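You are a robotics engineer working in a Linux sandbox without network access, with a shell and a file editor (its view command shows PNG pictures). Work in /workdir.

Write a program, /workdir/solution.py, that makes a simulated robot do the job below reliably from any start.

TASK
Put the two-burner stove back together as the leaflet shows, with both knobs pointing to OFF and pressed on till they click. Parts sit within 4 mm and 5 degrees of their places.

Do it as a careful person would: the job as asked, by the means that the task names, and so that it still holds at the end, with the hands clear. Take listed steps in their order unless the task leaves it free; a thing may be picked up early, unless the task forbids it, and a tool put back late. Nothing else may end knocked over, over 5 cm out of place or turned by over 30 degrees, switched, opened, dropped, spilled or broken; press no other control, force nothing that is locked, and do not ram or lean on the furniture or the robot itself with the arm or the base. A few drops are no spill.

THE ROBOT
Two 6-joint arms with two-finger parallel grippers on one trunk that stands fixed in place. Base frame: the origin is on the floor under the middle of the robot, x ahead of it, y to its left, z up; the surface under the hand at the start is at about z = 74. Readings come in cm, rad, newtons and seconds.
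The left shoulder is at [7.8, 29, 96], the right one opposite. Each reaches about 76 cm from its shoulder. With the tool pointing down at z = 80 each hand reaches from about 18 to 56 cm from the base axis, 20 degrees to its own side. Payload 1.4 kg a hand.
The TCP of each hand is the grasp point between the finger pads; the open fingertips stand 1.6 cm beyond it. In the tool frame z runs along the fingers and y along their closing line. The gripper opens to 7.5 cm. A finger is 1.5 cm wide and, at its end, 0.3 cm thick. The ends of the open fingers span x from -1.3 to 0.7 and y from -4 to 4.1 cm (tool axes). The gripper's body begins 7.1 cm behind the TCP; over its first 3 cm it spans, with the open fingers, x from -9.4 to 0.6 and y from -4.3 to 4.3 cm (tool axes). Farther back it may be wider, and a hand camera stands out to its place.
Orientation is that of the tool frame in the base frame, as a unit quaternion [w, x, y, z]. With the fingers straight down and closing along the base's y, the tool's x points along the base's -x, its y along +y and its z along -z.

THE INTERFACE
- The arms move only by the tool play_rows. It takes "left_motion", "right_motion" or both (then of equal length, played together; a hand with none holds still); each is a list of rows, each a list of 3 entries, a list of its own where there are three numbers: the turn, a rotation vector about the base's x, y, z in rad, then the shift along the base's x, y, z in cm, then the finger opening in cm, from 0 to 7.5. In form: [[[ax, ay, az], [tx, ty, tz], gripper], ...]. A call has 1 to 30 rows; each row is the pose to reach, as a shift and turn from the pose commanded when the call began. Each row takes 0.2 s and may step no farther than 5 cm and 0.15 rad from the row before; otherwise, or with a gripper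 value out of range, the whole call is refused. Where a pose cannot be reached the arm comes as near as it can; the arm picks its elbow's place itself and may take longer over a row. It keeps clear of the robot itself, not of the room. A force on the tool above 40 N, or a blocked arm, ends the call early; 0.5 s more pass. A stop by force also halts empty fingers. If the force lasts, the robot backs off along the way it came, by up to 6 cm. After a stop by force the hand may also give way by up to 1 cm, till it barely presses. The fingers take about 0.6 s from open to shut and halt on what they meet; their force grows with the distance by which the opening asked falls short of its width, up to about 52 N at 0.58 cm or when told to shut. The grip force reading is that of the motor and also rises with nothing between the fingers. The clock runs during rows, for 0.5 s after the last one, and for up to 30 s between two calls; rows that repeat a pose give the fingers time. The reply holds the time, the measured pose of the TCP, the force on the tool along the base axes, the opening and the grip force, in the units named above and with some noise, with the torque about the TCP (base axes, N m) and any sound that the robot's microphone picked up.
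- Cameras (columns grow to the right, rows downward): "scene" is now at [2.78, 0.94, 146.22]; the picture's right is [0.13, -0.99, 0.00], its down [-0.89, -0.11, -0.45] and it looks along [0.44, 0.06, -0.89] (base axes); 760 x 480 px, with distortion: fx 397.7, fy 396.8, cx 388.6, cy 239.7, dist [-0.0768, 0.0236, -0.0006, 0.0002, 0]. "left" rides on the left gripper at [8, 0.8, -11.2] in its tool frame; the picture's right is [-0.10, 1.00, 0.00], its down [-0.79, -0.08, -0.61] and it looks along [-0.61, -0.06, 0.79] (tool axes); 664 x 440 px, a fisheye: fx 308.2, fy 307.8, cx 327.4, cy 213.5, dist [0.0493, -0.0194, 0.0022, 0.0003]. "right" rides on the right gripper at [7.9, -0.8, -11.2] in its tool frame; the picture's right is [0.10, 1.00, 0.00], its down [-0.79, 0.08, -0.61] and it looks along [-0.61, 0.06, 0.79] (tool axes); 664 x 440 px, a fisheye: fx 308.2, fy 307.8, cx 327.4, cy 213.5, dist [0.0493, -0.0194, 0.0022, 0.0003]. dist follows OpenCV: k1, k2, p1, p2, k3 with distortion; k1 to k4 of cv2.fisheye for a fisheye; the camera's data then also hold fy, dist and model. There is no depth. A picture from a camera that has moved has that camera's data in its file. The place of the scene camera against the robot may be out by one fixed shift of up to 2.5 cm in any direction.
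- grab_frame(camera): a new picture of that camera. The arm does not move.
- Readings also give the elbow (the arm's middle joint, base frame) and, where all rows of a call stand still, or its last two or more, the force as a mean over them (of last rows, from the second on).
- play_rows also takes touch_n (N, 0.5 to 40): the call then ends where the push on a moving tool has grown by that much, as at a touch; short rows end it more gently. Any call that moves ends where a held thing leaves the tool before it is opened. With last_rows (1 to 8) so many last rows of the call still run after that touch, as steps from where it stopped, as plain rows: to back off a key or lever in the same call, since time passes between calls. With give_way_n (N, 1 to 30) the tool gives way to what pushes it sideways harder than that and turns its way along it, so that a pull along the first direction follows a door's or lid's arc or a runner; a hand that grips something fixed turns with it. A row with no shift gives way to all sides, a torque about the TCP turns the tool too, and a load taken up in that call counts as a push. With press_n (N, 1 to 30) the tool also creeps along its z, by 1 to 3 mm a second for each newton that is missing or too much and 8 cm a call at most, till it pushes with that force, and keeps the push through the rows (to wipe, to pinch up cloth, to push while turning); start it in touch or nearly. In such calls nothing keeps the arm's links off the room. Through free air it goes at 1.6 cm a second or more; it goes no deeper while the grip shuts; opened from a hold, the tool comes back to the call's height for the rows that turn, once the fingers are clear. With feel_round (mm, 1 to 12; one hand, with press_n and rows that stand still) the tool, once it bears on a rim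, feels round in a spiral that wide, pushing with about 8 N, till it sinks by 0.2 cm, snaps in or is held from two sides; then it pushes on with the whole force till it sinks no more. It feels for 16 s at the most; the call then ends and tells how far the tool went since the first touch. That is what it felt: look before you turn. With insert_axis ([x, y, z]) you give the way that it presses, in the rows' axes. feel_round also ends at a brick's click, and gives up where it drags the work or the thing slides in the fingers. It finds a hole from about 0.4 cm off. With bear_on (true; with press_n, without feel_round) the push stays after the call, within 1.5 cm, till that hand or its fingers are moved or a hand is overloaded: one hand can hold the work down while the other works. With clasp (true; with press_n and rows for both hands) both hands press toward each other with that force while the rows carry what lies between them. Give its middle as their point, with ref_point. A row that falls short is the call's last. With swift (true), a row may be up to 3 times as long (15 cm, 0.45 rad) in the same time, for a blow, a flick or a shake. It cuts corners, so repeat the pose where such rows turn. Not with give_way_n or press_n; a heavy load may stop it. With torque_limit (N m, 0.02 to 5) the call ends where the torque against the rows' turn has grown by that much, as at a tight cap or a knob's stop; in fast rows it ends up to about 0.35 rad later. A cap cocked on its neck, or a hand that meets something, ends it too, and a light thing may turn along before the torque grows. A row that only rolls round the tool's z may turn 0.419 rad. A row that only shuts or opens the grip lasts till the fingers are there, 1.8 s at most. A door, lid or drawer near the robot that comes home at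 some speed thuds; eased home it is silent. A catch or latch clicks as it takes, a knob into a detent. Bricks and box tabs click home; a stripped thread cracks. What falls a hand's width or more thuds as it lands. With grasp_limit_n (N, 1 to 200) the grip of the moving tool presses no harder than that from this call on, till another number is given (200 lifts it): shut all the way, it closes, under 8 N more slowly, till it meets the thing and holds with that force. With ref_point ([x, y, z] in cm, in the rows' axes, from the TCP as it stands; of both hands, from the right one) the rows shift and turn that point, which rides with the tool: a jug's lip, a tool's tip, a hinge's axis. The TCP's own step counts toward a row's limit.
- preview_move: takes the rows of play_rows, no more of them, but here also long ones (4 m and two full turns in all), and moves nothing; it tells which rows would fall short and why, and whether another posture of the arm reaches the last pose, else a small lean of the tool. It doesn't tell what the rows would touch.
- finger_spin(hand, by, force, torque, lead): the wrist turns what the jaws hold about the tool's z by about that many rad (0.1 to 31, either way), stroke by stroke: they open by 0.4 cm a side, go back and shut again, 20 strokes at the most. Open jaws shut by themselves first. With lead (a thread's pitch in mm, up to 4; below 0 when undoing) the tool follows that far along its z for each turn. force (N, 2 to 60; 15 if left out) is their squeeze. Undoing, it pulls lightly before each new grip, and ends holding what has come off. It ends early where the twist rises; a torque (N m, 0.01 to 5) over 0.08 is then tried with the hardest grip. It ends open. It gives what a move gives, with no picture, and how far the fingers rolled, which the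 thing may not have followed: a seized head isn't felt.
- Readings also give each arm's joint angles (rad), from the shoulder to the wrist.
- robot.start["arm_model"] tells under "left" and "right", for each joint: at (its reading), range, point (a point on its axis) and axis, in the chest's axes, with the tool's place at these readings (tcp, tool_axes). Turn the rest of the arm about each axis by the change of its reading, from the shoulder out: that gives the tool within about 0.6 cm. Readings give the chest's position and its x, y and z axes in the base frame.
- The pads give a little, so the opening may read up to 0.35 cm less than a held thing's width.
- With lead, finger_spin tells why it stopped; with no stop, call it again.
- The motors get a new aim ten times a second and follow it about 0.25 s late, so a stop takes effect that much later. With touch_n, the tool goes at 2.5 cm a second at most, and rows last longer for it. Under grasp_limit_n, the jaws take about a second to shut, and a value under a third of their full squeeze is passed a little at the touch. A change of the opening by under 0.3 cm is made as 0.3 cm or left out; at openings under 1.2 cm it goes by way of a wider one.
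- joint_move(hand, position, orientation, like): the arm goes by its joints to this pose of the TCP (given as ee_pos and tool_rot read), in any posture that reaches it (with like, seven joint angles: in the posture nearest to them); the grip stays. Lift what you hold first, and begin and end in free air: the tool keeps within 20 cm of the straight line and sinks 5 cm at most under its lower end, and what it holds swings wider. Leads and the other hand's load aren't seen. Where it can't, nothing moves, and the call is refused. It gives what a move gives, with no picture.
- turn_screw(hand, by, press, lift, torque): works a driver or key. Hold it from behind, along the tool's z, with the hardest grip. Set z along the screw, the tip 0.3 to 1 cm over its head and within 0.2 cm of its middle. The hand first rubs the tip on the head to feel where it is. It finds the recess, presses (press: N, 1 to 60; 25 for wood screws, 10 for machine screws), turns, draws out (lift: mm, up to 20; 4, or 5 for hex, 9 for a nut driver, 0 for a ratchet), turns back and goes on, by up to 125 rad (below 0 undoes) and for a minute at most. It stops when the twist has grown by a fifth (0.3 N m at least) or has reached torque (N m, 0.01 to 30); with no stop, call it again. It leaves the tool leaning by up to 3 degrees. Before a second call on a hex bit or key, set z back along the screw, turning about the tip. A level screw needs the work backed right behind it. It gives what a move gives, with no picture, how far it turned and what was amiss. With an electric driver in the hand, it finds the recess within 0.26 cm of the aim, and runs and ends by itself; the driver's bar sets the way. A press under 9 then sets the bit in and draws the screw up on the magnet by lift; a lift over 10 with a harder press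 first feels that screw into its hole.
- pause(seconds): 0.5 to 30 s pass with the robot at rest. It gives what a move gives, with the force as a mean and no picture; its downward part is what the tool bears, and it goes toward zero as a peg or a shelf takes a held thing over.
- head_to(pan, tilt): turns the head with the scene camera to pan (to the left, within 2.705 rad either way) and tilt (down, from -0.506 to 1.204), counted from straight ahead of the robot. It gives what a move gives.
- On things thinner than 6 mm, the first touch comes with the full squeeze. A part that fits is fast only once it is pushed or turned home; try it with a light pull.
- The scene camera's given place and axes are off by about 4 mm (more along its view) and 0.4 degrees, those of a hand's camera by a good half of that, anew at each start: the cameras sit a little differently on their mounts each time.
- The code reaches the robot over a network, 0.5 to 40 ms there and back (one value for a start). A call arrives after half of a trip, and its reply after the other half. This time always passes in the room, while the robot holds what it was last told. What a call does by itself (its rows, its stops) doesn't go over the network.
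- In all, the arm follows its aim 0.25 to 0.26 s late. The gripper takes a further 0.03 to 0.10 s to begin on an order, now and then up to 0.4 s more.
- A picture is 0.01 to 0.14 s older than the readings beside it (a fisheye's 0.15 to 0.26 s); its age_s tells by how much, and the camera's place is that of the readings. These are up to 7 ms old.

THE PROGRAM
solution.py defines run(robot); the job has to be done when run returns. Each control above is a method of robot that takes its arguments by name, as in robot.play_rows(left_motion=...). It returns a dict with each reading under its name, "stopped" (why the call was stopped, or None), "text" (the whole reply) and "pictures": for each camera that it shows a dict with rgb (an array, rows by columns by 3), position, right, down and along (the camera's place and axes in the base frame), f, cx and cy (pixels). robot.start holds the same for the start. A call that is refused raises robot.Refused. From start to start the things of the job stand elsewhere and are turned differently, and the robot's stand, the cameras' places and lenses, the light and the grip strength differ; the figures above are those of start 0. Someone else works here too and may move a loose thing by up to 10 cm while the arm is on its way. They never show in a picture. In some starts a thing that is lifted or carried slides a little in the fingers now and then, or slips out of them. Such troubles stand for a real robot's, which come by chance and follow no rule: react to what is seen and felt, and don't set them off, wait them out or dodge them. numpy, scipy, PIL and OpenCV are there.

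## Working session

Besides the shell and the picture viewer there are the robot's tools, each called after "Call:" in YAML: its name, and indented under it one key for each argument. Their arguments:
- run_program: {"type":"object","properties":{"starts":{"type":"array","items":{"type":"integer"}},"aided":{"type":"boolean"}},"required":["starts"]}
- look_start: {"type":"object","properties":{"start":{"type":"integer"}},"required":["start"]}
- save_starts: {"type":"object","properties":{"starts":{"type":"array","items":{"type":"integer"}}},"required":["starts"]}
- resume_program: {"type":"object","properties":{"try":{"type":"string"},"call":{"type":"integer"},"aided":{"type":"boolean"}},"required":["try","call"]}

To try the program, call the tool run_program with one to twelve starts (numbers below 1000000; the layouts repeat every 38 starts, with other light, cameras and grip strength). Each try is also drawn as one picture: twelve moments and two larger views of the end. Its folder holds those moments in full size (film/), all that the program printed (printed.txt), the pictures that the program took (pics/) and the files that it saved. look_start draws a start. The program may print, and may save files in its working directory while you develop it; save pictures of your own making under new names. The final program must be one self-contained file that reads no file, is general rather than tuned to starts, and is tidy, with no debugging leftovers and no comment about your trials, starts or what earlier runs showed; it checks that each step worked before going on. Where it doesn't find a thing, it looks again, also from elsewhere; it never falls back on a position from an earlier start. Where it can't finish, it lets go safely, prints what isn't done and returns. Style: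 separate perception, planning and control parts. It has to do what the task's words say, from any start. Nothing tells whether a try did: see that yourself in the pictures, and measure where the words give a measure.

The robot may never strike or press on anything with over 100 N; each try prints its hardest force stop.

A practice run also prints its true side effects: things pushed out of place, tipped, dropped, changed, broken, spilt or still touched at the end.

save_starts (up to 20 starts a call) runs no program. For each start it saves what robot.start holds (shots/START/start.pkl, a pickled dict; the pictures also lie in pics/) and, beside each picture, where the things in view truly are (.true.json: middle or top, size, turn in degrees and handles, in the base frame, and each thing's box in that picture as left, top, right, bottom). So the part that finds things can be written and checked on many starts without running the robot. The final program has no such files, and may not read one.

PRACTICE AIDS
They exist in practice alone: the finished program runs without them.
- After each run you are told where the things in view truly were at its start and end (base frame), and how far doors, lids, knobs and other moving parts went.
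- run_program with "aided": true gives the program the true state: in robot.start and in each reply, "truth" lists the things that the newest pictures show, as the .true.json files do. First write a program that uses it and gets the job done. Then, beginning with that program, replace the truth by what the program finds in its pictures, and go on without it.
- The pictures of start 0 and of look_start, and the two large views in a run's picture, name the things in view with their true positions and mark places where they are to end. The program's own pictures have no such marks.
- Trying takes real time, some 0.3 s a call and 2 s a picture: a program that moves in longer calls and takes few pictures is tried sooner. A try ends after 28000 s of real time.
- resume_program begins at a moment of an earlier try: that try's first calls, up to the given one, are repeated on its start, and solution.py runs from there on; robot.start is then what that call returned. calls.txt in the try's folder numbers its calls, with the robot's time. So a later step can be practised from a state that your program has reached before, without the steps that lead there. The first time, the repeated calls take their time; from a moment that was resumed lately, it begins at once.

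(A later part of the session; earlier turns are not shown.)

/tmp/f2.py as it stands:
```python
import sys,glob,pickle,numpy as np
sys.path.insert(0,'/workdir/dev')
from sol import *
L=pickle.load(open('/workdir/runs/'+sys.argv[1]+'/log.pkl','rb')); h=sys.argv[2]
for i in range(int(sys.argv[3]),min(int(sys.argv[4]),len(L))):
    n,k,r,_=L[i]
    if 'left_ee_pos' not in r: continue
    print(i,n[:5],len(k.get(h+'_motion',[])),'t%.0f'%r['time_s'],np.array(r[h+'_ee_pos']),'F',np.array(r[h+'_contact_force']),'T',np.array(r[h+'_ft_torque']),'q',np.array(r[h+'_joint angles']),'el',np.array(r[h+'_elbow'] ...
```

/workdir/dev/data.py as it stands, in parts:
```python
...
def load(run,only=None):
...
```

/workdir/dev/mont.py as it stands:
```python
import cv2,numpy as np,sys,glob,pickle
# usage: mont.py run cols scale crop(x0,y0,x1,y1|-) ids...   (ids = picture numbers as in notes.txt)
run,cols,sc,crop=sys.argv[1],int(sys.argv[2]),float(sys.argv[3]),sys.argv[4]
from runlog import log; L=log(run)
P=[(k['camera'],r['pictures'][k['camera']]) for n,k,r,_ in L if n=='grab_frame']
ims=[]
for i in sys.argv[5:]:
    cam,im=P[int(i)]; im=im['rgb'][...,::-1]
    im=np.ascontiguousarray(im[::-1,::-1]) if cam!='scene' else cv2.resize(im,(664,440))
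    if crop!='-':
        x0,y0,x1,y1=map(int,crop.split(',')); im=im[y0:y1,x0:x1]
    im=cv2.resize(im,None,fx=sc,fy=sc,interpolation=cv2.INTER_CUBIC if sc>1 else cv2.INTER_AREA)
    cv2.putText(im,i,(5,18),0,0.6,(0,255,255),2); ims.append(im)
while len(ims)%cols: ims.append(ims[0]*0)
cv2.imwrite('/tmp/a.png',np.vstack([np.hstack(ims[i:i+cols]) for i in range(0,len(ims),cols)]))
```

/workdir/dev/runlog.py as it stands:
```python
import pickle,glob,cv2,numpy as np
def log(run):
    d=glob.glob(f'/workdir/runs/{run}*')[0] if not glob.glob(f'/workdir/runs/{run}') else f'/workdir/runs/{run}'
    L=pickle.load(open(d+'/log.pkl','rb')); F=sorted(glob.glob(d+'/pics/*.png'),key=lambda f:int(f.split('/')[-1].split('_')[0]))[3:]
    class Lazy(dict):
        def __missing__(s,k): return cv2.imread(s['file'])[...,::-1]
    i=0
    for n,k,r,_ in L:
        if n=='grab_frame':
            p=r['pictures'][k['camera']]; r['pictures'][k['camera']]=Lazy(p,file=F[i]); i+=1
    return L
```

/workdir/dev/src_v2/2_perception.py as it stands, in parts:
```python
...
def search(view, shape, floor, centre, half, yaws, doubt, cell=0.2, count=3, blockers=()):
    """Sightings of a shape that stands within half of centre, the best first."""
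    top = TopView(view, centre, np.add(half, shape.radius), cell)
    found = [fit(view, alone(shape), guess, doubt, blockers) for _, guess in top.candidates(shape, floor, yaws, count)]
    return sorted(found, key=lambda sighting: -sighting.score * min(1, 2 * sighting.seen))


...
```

```bash
cd /workdir/dev; grep -a "" /workdir/runs/019_start16/notes.txt | sed -n '/^\[153,38/,$p' | grep -av "survey" | awk '!/candidate/ || $(NF-2)>0.6' | cut -c1-135 | head -40; grep -a "survey" /workdir/runs/019_start16/notes.txt | sed -n '13,24p' | cut -c1-100; python mont.py 019_start16 3 0.75 - 27 28 35 36 40 26
```

```text
[153,38]   candidate large burner cup [ 53.76 -37.33  74.88] 0.71 0.47 2.07
[153,38] == large burner cup right final cost 2.19 tilt 36.00 w 5.80 0.00 yaws 15.02 44.94
[156,39]   seen [-5.49  2.06  0.   -5.29 10.46  7.27]
[156,39] == large burner cup right final cost 2.14 tilt 36.00 w 5.80 0.00 yaws 0.02 44.94
[159,40] SETBACK it isn't where it was 7.50
[165,41] scene 0.00 0.70 [-0.42  0.46 -0.08 -0.06  0.01  0.05]
[167,42] scene 0.00 0.70 [-0.43  0.47 -0.08 -0.06  0.01  0.04]
[169,43] scene 0.50 0.70 [-0.47  0.28 -0.1   0.3   0.07  0.43]
[171,44] scene -0.50 0.70 [-0.29  0.56 -0.07 -0.43  0.14 -0.29]
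[177,46]   candidate large burner cup [ 53.86 -37.02  74.79] 0.66 0.51 2.12
[185,48]   candidate large burner cup [40.02 31.86 74.46] 0.90 0.71 0.86
[185,48]   candidate large burner cup [39.98 31.86 74.5 ] 0.90 0.70 0.81
[185,48]   candidate large burner cup [39.29 32.   75.57] 0.86 1.00 0.93
[185,48]   candidate large burner cup [39.99 31.86 74.49] 0.90 0.70 0.81
[185,48]   candidate large burner cup [39.44 31.97 75.32] 0.87 0.70 1.12
[188,49]   candidate large burner cup [58.97 26.08 74.65] 0.89 0.11 0.42
[188,49]   candidate large burner cup [58.57 26.31 75.52] 0.68 0.95 1.26
[195,51]   candidate large burner cup [ 53.77 -37.29  74.85] 0.70 0.47 1.70
[203,53]   candidate large burner cup [39.87 32.21 74.54] 0.85 0.70 0.64
[203,53]   candidate large burner cup [39.86 32.2  74.56] 0.85 0.70 0.49
[203,53]   candidate large burner cup [58.39 26.09 75.2 ] 0.68 0.69 1.51
[203,53]   candidate large burner cup [39.47 31.82 75.53] 0.82 1.00 0.71
[203,53]   candidate large burner cup [39.86 32.2  74.55] 0.85 0.70 0.50
[203,53]   candidate large burner cup [39.34 31.69 75.84] 0.78 1.00 0.71
[203,53]   candidate large burner cup [58.4  26.09 75.19] 0.68 0.69 1.52
[203,53]   candidate large burner cup [57.68 26.03 75.71] 0.63 0.71 1.99
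[206,54]   candidate large burner cup [58.97 25.98 74.78] 0.96 0.10 1.70
[206,54]   candidate large burner cup [58.98 25.99 74.76] 0.97 0.10 1.70
[221,58]   candidate large burner cup [39.96 31.34 74.43] 0.87 0.69 0.51
[221,58]   candidate large burner cup [39.33 32.13 75.54] 0.85 1.00 0.70
[221,58]   candidate large burner cup [39.92 31.39 74.49] 0.86 0.69 0.72
[221,58]   candidate large burner cup [39.94 31.37 74.46] 0.86 0.69 0.61
[221,58]   candidate large burner cup [39.1  32.42 75.97] 0.85 1.00 0.73
[224,59]   candidate large burner cup [58.89 26.08 74.74] 0.80 0.10 0.78
[224,59]   candidate large burner cup [58.45 26.87 75.75] 0.67 0.71 1.81
[224,59]   candidate large burner cup [58.91 26.05 74.7 ] 0.80 0.09 0.68
[224,59]   candidate large burner cup [58.43 26.92 75.83] 0.67 1.00 1.69
[225,59] cpu 297.69
[119,27] survey left pan support [64.24 43.56] 0.39 [0.39 0.38]
[119,27] survey right pan support [ 62.68 -53.99] 0.39 [0.39 0.38]
[119,27] survey small burner cup [68.69 29.16] 0.14 [ 0.14  0.08 -1.   -1.  ]
[119,27] survey large flame ring [59.08 25.83] 0.19 [ 0.19  0.03 -1.   -1.  ]
[119,27] survey small burner cap [39.94 31.9 ] 0.19 [ 0.19 -1.   -1.   -1.  ]
[119,27] survey right knob [ 38.09 -41.33] 0.02 [ 0.02 -1.   -1.   -1.  ]
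[125,29] survey left pan support [64.24 43.56] 0.40 [0.4  0.38]
[125,29] survey right pan support [ 62.86 -54.15] 0.39 [0.39 0.39]
[125,29] survey small burner cup [68.69 29.16] 0.14 [ 0.14  0.08 -1.  ]
[125,29] survey large flame ring [59.08 25.84] 0.19 [ 0.19  0.03 -1.  ]
[125,29] survey small burner cap [39.95 31.9 ] 0.28 [ 0.28 -1.   -1.  ]
[127,30] survey left pan support [64.28 43.61] 0.41 [0.44 0.41]
```

View /tmp/a.png

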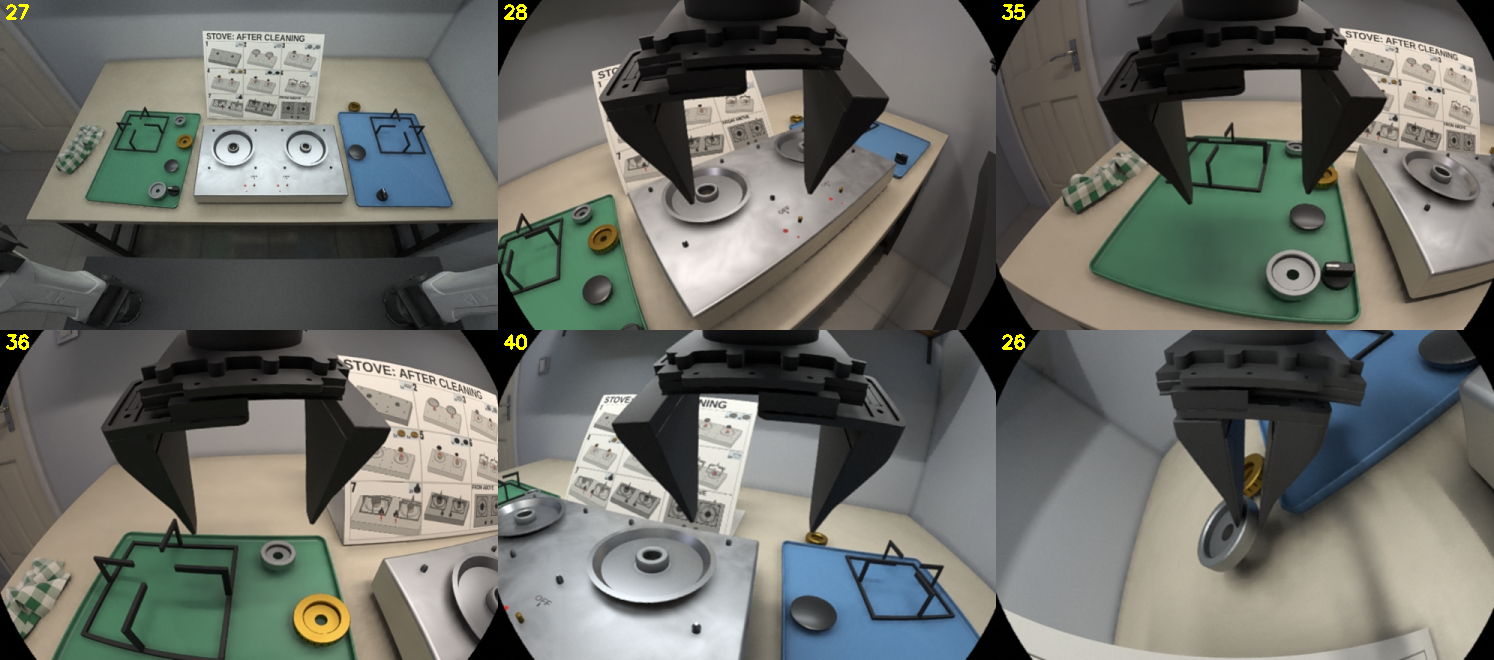

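```bash
cd /workdir/dev; grep -a "" /workdir/runs/019_start1/notes.txt | sed -n '/== small burner cup/,$p' | grep -av "survey\|  stove\|follow" | awk '!/candidate/ || $(NF-2)>0.55' | cut -c1-125 | awk 'NR<=14 || /^\[(2[6-9][0-9]|3[0-9][0-9]|4[0-2][0-9]),/' | head -90
```

```text
[150,35] == small burner cup left final cost 2.02 tilt 32.00 w 4.60 0.00 yaws 0.00 -43.22
[153,36]   candidate small burner cup [59.99 28.55 75.21] 0.76 1.00 0.92
[153,36]   seen [ 0.    0.   -0.    0.23  0.02 -0.55]
[156,37]   seen [ 0.    0.    0.    0.13  0.04 -0.38]
[159,37]   grip [-0.16 -0.14  0.12  0.07  0.08  0.12] False width 4.42 4.60
[162,38]       T small burner cup [59.6, 26.5, 77.9] 0
[162,38]   in hand [ 0.15  0.97 -0.01 -0.21  0.   -0.08]
[166,39]       T small burner cup [45.1, -14.6, 89.1] 1
[170,40]       T small burner cup [45.2, -14.6, 83.0] 1
[170,40]   servo [ 0.39  0.32  0.08 -0.02  0.03  0.05]
[173,41]       T small burner cup [45.3, -14.7, 81.5] 2
[173,41]   down [-0.44 -0.35 -0.04  0.08 -0.06 -0.03] False [-0.7, -0.4, 3.2]
[178,42]   seat small burner cup [ 0.28  0.24 -0.01  0.04 -0.02 -0.01]
[178,42] == large flame ring left final cost 0.18 tilt 8.00 w 6.00 0.00 yaws 29.01 -28.22
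[263,63]   candidate large burner cap [44.72 11.35 83.69] 0.63 0.79 2.50
[268,64]   candidate large burner cap [64.92  1.26 83.48] 0.56 1.00 6.12
[271,65] scene 0.00 0.63 [ 0.16  0.03 -0.   -0.01  0.01 -0.14]
[273,66] scene 0.50 0.62 [ 0.25  0.09 -0.05 -0.3   0.24 -0.21]
[275,67] scene -0.50 0.62 [ 0.09  0.01  0.06  0.13 -0.31 -0.18]
[278,68]   candidate large burner cap [ 52.04 -17.87  83.71] 0.57 0.56 7.58
[278,68] == large burner cap right final cost 1.17 tilt 27.00 w 6.20 0.00 yaws 15.00 46.78
[281,69]   candidate large burner cap [ 52.8  -16.39  83.16] 0.57 1.00 7.72
[281,69]   seen [ 2.96  0.24 -0.19  0.77  1.48 -0.55]
[281,69] == large burner cap right final cost 1.24 tilt 27.00 w 6.20 0.00 yaws 45.00 46.78
[284,70]   candidate large burner cap [ 53.15 -16.26  82.92] 0.77 1.00 11.92
[284,70]   seen [-0.19  4.25  0.06  0.35  0.13 -0.24]
[287,71]   seen [-0.26  4.4   0.07  0.31  0.17 -0.16]
[289,71]    !! play_rows stopped in row 4 (right hand): the force on the tool changed by as much as was asked []
[290,71]   grip [-0.13 -0.16  0.24  0.4   0.02  1.82] True width 0.00 6.20
[290,71] SETBACK the fingers have missed it 0.00
[297,72]       T large burner cap [53.2, -17.7, 82.2] 12
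[297,72] scene 0.00 0.64 [ 0.15  0.02  0.   -0.02  0.02 -0.13]
[297,72] == large burner cap right final cost 1.45 tilt 27.00 w 6.20 0.00 yaws -15.00 76.78
[300,73]   candidate large burner cap [ 53.45 -15.79  82.69] 0.82 1.00 12.27
[300,73]   seen [ 0.4   0.17 -0.04  0.34  0.43 -0.31]
[303,74]   seen [ 0.45  0.53 -0.04  0.29  0.59 -0.29]
[306,74]   grip [ 0.03 -0.28 -0.03  0.1  -0.07  0.05] False width 6.05 6.20
[309,75]       T large burner cap [53.2, -17.7, 84.9] 12
[309,75]   in hand [-0.03 -0.33  0.14  0.06  0.06  0.12]
[312,76]       T large burner cap [44.9, 9.1, 89.9] 1
[319,77]       T large burner cap [44.6, 9.3, 84.9] 1
[319,77]   servo [-0.18 -0.29 -0.21 -0.   -0.02 -0.29]
[322,78]       T large burner cap [44.6, 9.4, 83.6] 1
[322,78]   down [ 0.24 -0.46  0.21  0.01  0.09 -0.02] False [3.3, 2.1, 4.3]
[327,79]   seat large burner cap [-0.72  0.07 -0.02 -0.03  0.03  0.01]
[327,79] == small burner cap left final cost 2.34 tilt 32.00 w 5.00 0.00 yaws -60.02 -43.22
[333,80]       T roti cloth [50.4, 68.7, 75.4] None
[333,80]   candidate small burner cap [44.67 34.33 75.73] 0.67 1.00 1.48
[333,80]   seen [ 0.    0.    0.    3.5   4.6  -0.03]
[333,80] == small burner cap left final cost 1.98 tilt 32.00 w 5.00 0.00 yaws -0.02 -43.22
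[336,81]   candidate small burner cap [45.13 34.43 75.44] 0.62 1.00 5.14
[336,81]   seen [ 0.68  5.09  0.    0.46  0.1  -0.29]
[339,82]   candidate small burner cap [39.18 44.93 82.69] 0.60 0.46 2.17
[339,82]   candidate small burner cap [36.22 27.34 83.74] 0.67 0.42 3.72
[339,82]   candidate small burner cap [38.57 24.95 83.2 ] 0.57 0.56 3.32
[339,82] SETBACK it isn't where it was 6.62
[345,83] scene 0.00 0.60 [ 0.15  0.01  0.03  0.    0.01 -0.19]
[347,84] scene 0.00 0.59 [ 0.12  0.02  0.01 -0.01  0.   -0.17]
[349,85] scene 0.50 0.59 [ 0.24  0.15 -0.03 -0.28  0.23 -0.26]
[351,86] scene -0.50 0.59 [ 0.05  0.02  0.05  0.15 -0.32 -0.2 ]
[360,89]   candidate small burner cap [43.22 -4.39 81.28] 0.58 0.73 8.23
[360,89]   candidate small burner cap [42.43 -4.87 82.21] 0.63 1.00 10.21
[360,89]   candidate small burner cap [42.74 -4.64 81.8 ] 0.69 0.89 11.42
[360,89]   candidate small burner cap [42.35 -4.93 82.32] 0.61 1.00 10.21
[360,89]   candidate small burner cap [42.74 -4.64 81.8 ] 0.69 0.89 11.42
[364,90]   candidate small burner cap [44.57 34.64 76.02] 0.71 0.81 1.14
[364,90] == small burner cap left final cost 2.28 tilt 36.00 w 5.00 0.00 yaws 30.00 -73.22
[367,91]   candidate small burner cap [45.16 34.85 75.46] 0.66 1.00 4.52
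[367,91]   seen [-1.75  4.16  0.    0.58  0.21 -0.56]
[370,92]   seen [ 0.    0.   -0.    0.22 -0.01 -0.41]
[373,92]   grip [-0.09 -0.06 -0.   -0.02  0.01 -0.03] False width 4.84 5.00
[376,93]       T small burner cap [44.7, 32.6, 77.7] 1
[376,93]   in hand [ 0.53  0.33 -0.04  0.06  0.04  0.08]
[380,94]       T small burner cap [45.4, -14.7, 90.6] 0
[384,95]       T small burner cap [45.3, -14.5, 84.5] 1
[384,95]   servo [-0.25  0.13  0.08  0.06  0.05  0.08]
[384,95] SETBACK the stove isn't where it was 4.84
[398,96] scene 0.00 0.60 [ 0.15  0.05  0.02 -0.    0.01 -0.18]
[398,96] == small burner cap left final cost 2.93 tilt 36.00 w 5.00 0.00 yaws -30.00 -13.22
[401,97]   candidate small burner cap [44.8  34.42 75.68] 0.65 1.00 1.12
[401,97]   seen [ 0.    0.   -0.    0.01 -0.2   0.07]
[404,98]   seen [ 0.    0.    0.    0.06 -0.26  0.04]
[407,98]   grip [-0.1   0.13 -0.22  0.1  -0.01  0.06] False width 4.84 5.00
[410,99]   in hand [ 0.3   0.26 -0.08 -0.01 -0.02 -0.02]
[414,100]       T small burner cap [44.6, -14.2, 90.3] 0
[420,101]   servo [ 0.54  0.04  0.2  -0.03  0.14  0.01]
[424,102]   servo [ 0.13 -0.2  -0.01  0.02  0.   -0.04]
[427,103]       T small burner cap [45.9, -15.3, 84.5] 3
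[427,103]       T pan support [75.4, -10.1, 79.9] 12
[427,103]       T stove knob [56.1, -22.4, 82.0] 12
```

```bash
cd /workdir/dev; grep -a "" /workdir/runs/019_start1/notes.txt | sed -n '/^\[178,42\] ==/,/^\[279/p' | grep -av "survey\|  stove\|in hand\|  seen" | awk '!/candidate/ || $(NF-2)>0.55' | cut -c1-125 | tail -52
```

```text
[583,138] scene 0.50 0.69 [ 0.26 -0.03 -0.02 -0.28  0.22 -0.24]
[585,139] scene -0.50 0.70 [-0.04 -0.18  0.04  0.13 -0.33 -0.17]
[591,141]   candidate right pan support [ 40.05 -16.12  75.81] 0.71 0.10 0.50
[594,142]   candidate right pan support [44.67 11.27 81.86] 0.56 0.35 5.71
[594,142]   candidate right pan support [44.86 11.08 81.65] 0.76 0.46 0.21
[594,142]   candidate right pan support [44.67 11.27 81.86] 0.56 0.35 5.71
[594,142]   candidate right pan support [44.78 10.95 81.78] 0.76 0.29 0.51
[598,143]   candidate right pan support [44.83 11.44 81.49] 0.81 0.24 0.97
[598,143]   candidate right pan support [44.89 11.36 81.46] 0.87 0.16 0.72
[608,146]   candidate right pan support [ 37.19 -16.54  76.14] 0.62 0.25 1.87
[611,147]   candidate right pan support [44.67 10.59 81.77] 0.80 0.18 2.84
[611,147]   candidate right pan support [44.88 10.58 81.8 ] 0.69 0.46 2.78
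[611,147]   candidate right pan support [44.89 10.83 81.71] 0.72 0.46 1.79
[628,152]   candidate right pan support [44.93 11.08 81.67] 0.84 0.21 0.16
[628,152]   candidate right pan support [44.94 11.08 81.67] 0.82 0.22 0.16
[628,152]   candidate right pan support [44.9  11.11 81.54] 0.81 0.24 1.02
[628,152]   candidate right pan support [44.93 11.08 81.67] 0.84 0.21 0.14
[628,152]   candidate right pan support [44.94 11.08 81.67] 0.82 0.22 0.16
[628,152]   candidate right pan support [44.94 11.07 81.69] 0.84 0.21 0.25
[636,154]   candidate right pan support [44.65 12.33 81.51] 0.61 0.39 2.89
[636,154] == right pan support left final cost 2.73 tilt 32.00 w 0.45 0.00 yaws -89.55 -88.22
[639,155]   candidate right pan support [44.81 11.21 81.56] 0.67 0.06 0.69
[639,155]   candidate right pan support [44.82 11.2  81.64] 0.76 0.10 0.71
[639,155] SETBACK it isn't where it was 2.51
[646,156] scene 0.00 0.69 [ 0.1  -0.21 -0.01 -0.    0.   -0.16]
[648,157] scene 0.00 0.69 [ 0.11 -0.2  -0.    0.    0.   -0.17]
[650,158] scene 0.50 0.69 [ 0.26 -0.02 -0.02 -0.28  0.23 -0.24]
[652,159] scene -0.50 0.70 [-0.07 -0.2   0.03  0.12 -0.34 -0.16]
[658,161]   candidate right pan support [ 40.06 -16.07  75.78] 0.69 0.10 0.25
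[661,162]   candidate right pan support [44.97 11.13 81.6 ] 0.91 0.20 0.15
[661,162]   candidate right pan support [44.98 11.13 81.59] 0.90 0.20 0.16
[661,162]   candidate right pan support [44.75 10.87 81.81] 0.79 0.20 1.11
[661,162]   candidate right pan support [44.98 11.11 81.61] 0.89 0.17 0.09
[661,162]   candidate right pan support [44.98 11.13 81.59] 0.90 0.20 0.16
[661,162]   candidate right pan support [44.9  11.05 81.65] 0.74 0.48 0.22
[661,162]   candidate right pan support [44.9  11.03 81.68] 0.80 0.32 0.12
[661,162]   candidate right pan support [44.96 11.11 81.61] 0.90 0.20 0.12
[665,163]   candidate right pan support [45.   11.38 81.4 ] 0.85 0.24 0.67
[665,163]   candidate right pan support [44.98 11.41 81.41] 0.85 0.24 0.73
[678,167]   candidate right pan support [44.97 11.2  81.59] 0.82 0.43 0.13
[678,167]   candidate right pan support [44.96 11.17 81.59] 0.80 0.41 0.23
[678,167]   candidate right pan support [44.93 11.   81.65] 0.76 0.40 0.90
[695,172]   candidate right pan support [44.95 11.06 81.62] 0.80 0.36 0.25
[695,172]   candidate right pan support [44.96 11.04 81.67] 0.84 0.21 0.23
[695,172]   candidate right pan support [44.95 11.06 81.62] 0.80 0.36 0.25
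[695,172]   candidate right pan support [44.96 11.04 81.67] 0.84 0.21 0.23
[695,172]   candidate right pan support [44.9  11.03 81.67] 0.79 0.54 0.28
[695,172]   candidate right pan support [44.93 11.05 81.63] 0.80 0.42 0.22
[695,172]   candidate right pan support [44.92 11.01 81.77] 0.82 0.21 0.78
[703,174]   candidate right pan support [44.67 12.16 81.46] 0.65 0.35 2.67
[703,174]   candidate right pan support [44.73 11.66 81.33] 0.75 0.20 1.53
[704,174] cpu 1316.18
```

```bash
cd /workdir/dev; cat > r.sh <<'E'
#!/bin/bash
# r.sh run from to [exclude-regex]: notes between two call numbers
awk -v a=$2 -v b=$3 '{split(substr($1,2),x,","); if (x[1]>=a && x[1]<=b) print}' /workdir/runs/$1*/notes.txt | grep -av "survey\|in hand${4:+\|$4}" | awk '!/candidate/ || $(NF-2)>0.55' | cut -c1-120 | head -60
E
chmod +x r.sh; ./r.sh 019_start1 205 277 "  seen\|  stove"; python mont.py 019_start1 3 0.75 - 60 61 62 63 65 68
```

```text
[205,49]   follow Socket [ 0.96  1.56  0.   -0.07  0.11  0.01] 0.81 1.00
[205,49]   seat large flame ring [ 0.96  1.56  0.   -0.07  0.11  0.01]
[205,49] == small flame ring right final cost 0.11 tilt 8.00 w 4.80 0.00 yaws -14.99 31.78
[210,50]       T pan support [49.2, -51.9, 77.0] 0
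[210,50]   candidate small flame ring [ 52.92 -36.27  75.49] 0.85 1.00 1.89
[214,51]   follow Socket [-0.67 -0.35 -0.01  0.07 -0.05 -0.13] 0.77 1.00
[217,51]   grip [ 0.22  0.26  0.04  0.    0.04 -0.08] False width 4.71 4.80
[220,52]       T small flame ring [52.5, -38.0, 77.7] 0
[220,52]   follow Socket [-0.62 -1.09  0.03  0.11  0.04  0.02] 0.70 0.77
[223,53]       T small flame ring [45.3, -14.8, 89.9] 1
[223,53]   follow Socket [-0.35 -0.81 -0.08  0.18 -0.05 -0.  ] 0.66 0.77
[226,54]       T small flame ring [45.1, -14.8, 84.0] 1
[226,54]   follow Socket [-0.   -0.14  0.02 -0.03  0.   -0.01] 0.48 0.78
[226,54]   servo [0.3  0.36 0.08 0.01 0.05 0.03]
[229,55]       T small flame ring [45.2, -14.8, 82.8] 2
[229,55]   follow Socket [-1.27  1.94  0.07  0.    0.03 -0.01] 0.59 0.77
[229,55]   down [-1.37  2.1  -0.11  0.1  -0.01 -0.07] False [-2.1, -0.1, -1.3]
[234,56]   follow Socket [-1.14  1.47 -0.   -0.   -0.11 -0.  ] 0.88 1.00
[234,56]   seat small flame ring [-1.14  1.47 -0.   -0.   -0.11 -0.  ]
[234,56] == large burner cap right final cost 3.81 tilt 27.00 w 6.20 0.00 yaws -90.05 46.78
[237,57]   candidate large burner cap [ 31.39 -32.6   75.63] 0.75 1.00 0.64
[240,58]   follow Cap [-0.48  0.3  -0.   -0.    0.09 -0.07] 0.80 0.63
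[244,58]   grip [-0.05  0.27  0.15 -0.21  0.   -0.01] False width 6.29 6.20
[247,59]       T large burner cap [31.3, -34.0, 77.6] 1
[247,59]       T pan support [49.4, -52.0, 78.1] 4
[247,59]       T stove knob [31.6, -41.4, 77.7] 4
[247,59]   follow Cap [ 0.33 -0.25  0.31  0.17  0.05 -0.01] 0.63 0.76
[252,60]       T large burner cap [52.9, -18.3, 82.2] 12
[252,60]       T pan support [55.5, 52.9, 77.0] 0
[252,60]       T small flame ring [42.1, -6.2, 81.7] 163
[252,60]       T small burner cap [44.8, 32.6, 75.0] 0
[252,60]       T pan support [75.0, -10.1, 79.9] 12
[252,60]       T stove knob [35.7, 36.1, 75.5] 0
[252,60]       T stove knob [55.4, -22.5, 82.2] 12
[252,60]   follow Cap [ 0.91 -0.65 -0.08  0.14  0.11  0.6 ] 0.28 0.75
[255,61]   follow Cap [ 3.54 -1.64  0.18 -0.13 -0.04 -0.5 ] 0.33 0.84
[255,61]   servo [ 0.31  0.2   0.13  0.05  0.03 -0.14]
[258,62]   follow Cap [ 4.01 -2.75  0.37  0.04  0.28 -0.57] 0.55 0.82
[258,62]   down [-0.37 -0.24  0.14  0.04 -0.15 -0.18] False [-0.3, -2.0, 0.5]
[263,63]   follow Cap [-0.86  9.32 -0.   -0.31  0.19 -0.01] 0.42 0.94
[263,63]   candidate large burner cap [44.72 11.35 83.69] 0.63 0.79 2.50
[268,64]   candidate large burner cap [64.92  1.26 83.48] 0.56 1.00 6.12
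[271,65] scene 0.00 0.63 [ 0.16  0.03 -0.   -0.01  0.01 -0.14]
[273,66] scene 0.50 0.62 [ 0.25  0.09 -0.05 -0.3   0.24 -0.21]
[275,67] scene -0.50 0.62 [ 0.09  0.01  0.06  0.13 -0.31 -0.18]
[206,54]   candidate large burner cup [58.97 25.98 74.78] 0.96 0.10 1.70
[206,54]   candidate large burner cup [58.52 25.91 75.53] 0.57 0.73 7.29
[206,54]   candidate large burner cup [58.98 25.99 74.76] 0.97 0.10 1.70
[206,54]   candidate large burner cup [58.49 25.91 75.56] 0.56 0.77 7.09
[221,58]   candidate large burner cup [39.96 31.34 74.43] 0.87 0.69 0.51
[221,58]   candidate large burner cup [39.33 32.13 75.54] 0.85 1.00 0.70
[221,58]   candidate large burner cup [39.92 31.39 74.49] 0.86 0.69 0.72
[221,58]   candidate large burner cup [57.6  26.79 75.56] 0.56 0.70 2.11
[221,58]   candidate large burner cup [39.94 31.37 74.46] 0.86 0.69 0.61
[221,58]   candidate large burner cup [39.1  32.42 75.97] 0.85 1.00 0.73
[221,58]   candidate large burner cup [58.25 26.36 75.16] 0.58 0.70 1.15
[221,58]   candidate large burner cup [57.4  26.92 75.72] 0.59 1.00 1.85
[224,59]   candidate large burner cup [58.89 26.08 74.74] 0.80 0.10 0.78
[224,59]   candidate large burner cup [58.45 26.87 75.75] 0.67 0.71 1.81
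[224,59]   candidate large burner cup [58.91 26.05 74.7 ] 0.80 0.09 0.68
```

View /tmp/a.png

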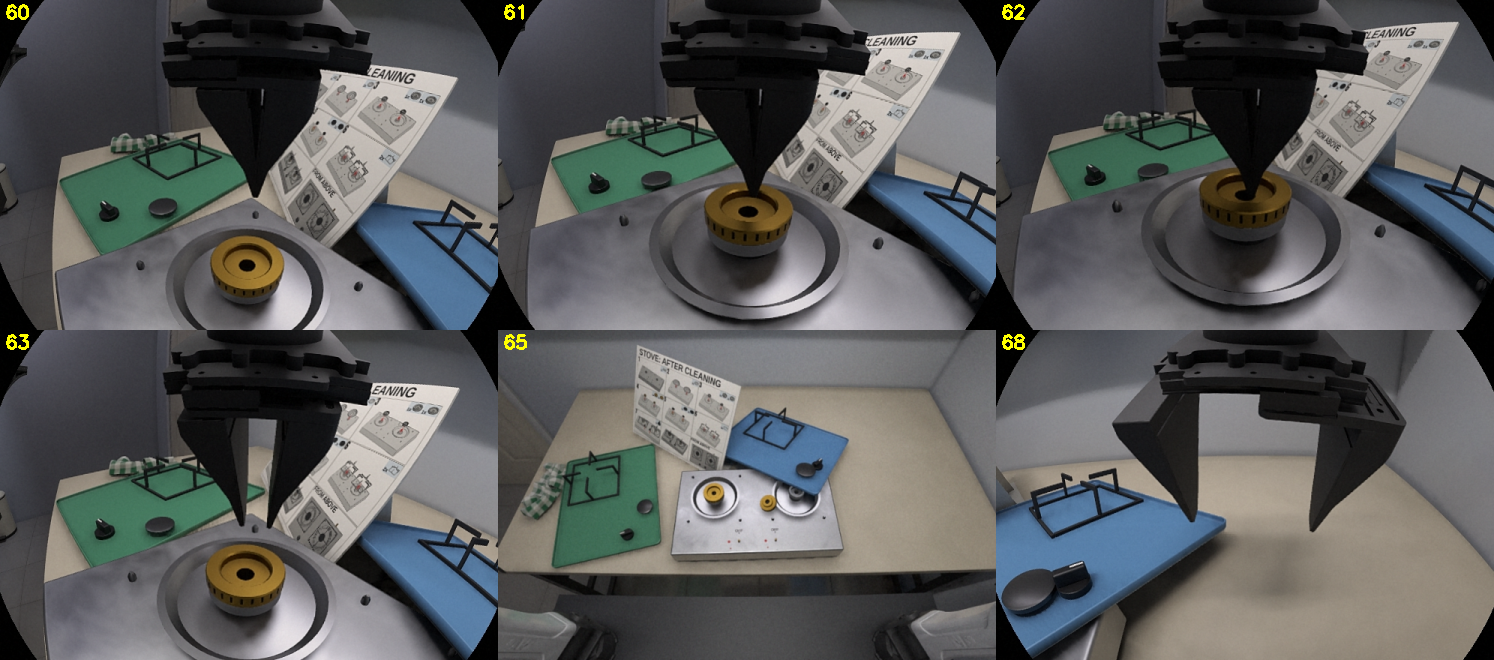

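```bash
cd /workdir/dev; python - <<'E'
import glob,re,pickle,numpy as np
W={}
for d in sorted(glob.glob('/workdir/runs/01[69]*')):
    L=pickle.load(open(d+'/log.pkl','rb')); cur=None
    for l in open(d+'/notes.txt',errors='ignore'):
        m=re.search(r'== (.*?) (left|right) (final|rest) cost .* tilt (\S+)',l)
        if m: cur=m.groups()
        m=re.search(r'^\[(\d+),.*  grip .* width (\S+) (\S+)',l)
        if m:
            i=int(m.group(1)); h=cur[1]; r=L[i+1][2] if i+1<len(L) else {}
            fz=r.get(h+'_mean force',[0,0,np.nan])[2]
            W.setdefault((cur[0].split()[-1],float(m.group(3))<2 and cur[0].split()[-1] in('cup','ring')),[]).append((float(m.group(2))-float(m.group(3)),fz,d[-7:],i))
for k,v in W.items():
    a=np.array([x[:2] for x in v]); print(k,len(v),'dw',np.sort(a[:,0])[[0,1,len(a)//2,-2,-1]].round(2),'fz',np.sort(a[~np.isnan(a[:,1]),1])[[0,1,len(a)//3,-1]].round(1))
print([x for x in W['cap',False] if x[0]>0])
E
python /tmp/f2.py 019_start1 right 243 252 | cut -c1-100; python mont.py 019_start1 3 0.75 - 57 58 59
```

```text
('pan', False) 32 dw [0.01 0.02 0.07 0.11 0.11] fz [-3.1 -3.  -2.6 -2. ]
('cup', False) 47 dw [-0.2  -0.18 -0.14 -0.1  -0.1 ] fz [-5.2 -2.5 -2.1  0. ]
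('ring', False) 30 dw [-0.19 -0.17 -0.11 -0.06 -0.03] fz [-3.9 -3.6 -3.2 -1.3]
('cap', False) 45 dw [-6.2  -0.2  -0.15 -0.12  0.09] fz [-8.1 -3.4 -2.8 -1.8]
('support', False) 28 dw [-0.01  0.    0.01  0.02  0.03] fz [-4.6 -4.6 -4.3 -0.3]
('knob', False) 32 dw [0.03 0.03 0.04 0.06 0.06] fz [-2.1 -2.  -1.8 -0.3]
('cup', True) 5 dw [-0.07 -0.06 -0.05 -0.05  0.  ] fz [-2.7 -2.4 -2.4 -2.1]
[(0.08999999999999986, -8.09, '_start1', 244)]
243 play_ 1 t442 [ 31.12 -33.56  76.26] F [-2.3 -0.2  0.8] T [ 0.05 -0.14 -0.01] q [0.01 0.31 0.   2
244 play_ 3 t444 [ 31.34 -33.48  79.05] F [ 2.2  0.  -8. ] T [ 0.06 -0.05 -0.09] q [0.01 0.21 0.   2
245 pause 0 t445 [ 31.36 -33.48  79.04] F [ 0.5  0.1 -8.4] T [ 0.09 -0.05 -0.11] q [0.01 0.21 0.   2
247 play_ 30 t452 [45.93 -6.55 90.5 ] F [-4.5 -2.7 -0.9] T [ 0.02 -0.01  0.  ] q [0.57 0.49 0.   1.5
248 play_ 12 t455 [44.04  9.62 92.59] F [5.2 5.1 0.7] T [-0.02  0.04  0.03] q [0.81 0.85 0.   0.87 0
249 pause 0 t456 [43.98  9.54 92.43] F [3.1 5.  1.5] T [-0.01  0.    0.  ] q [0.81 0.85 0.   0.88 0.
250 pause 0 t457 [43.98  9.54 92.44] F [4.  4.2 0.8] T [-0.02  0.   -0.01] q [0.81 0.85 0.   0.88 0.
```

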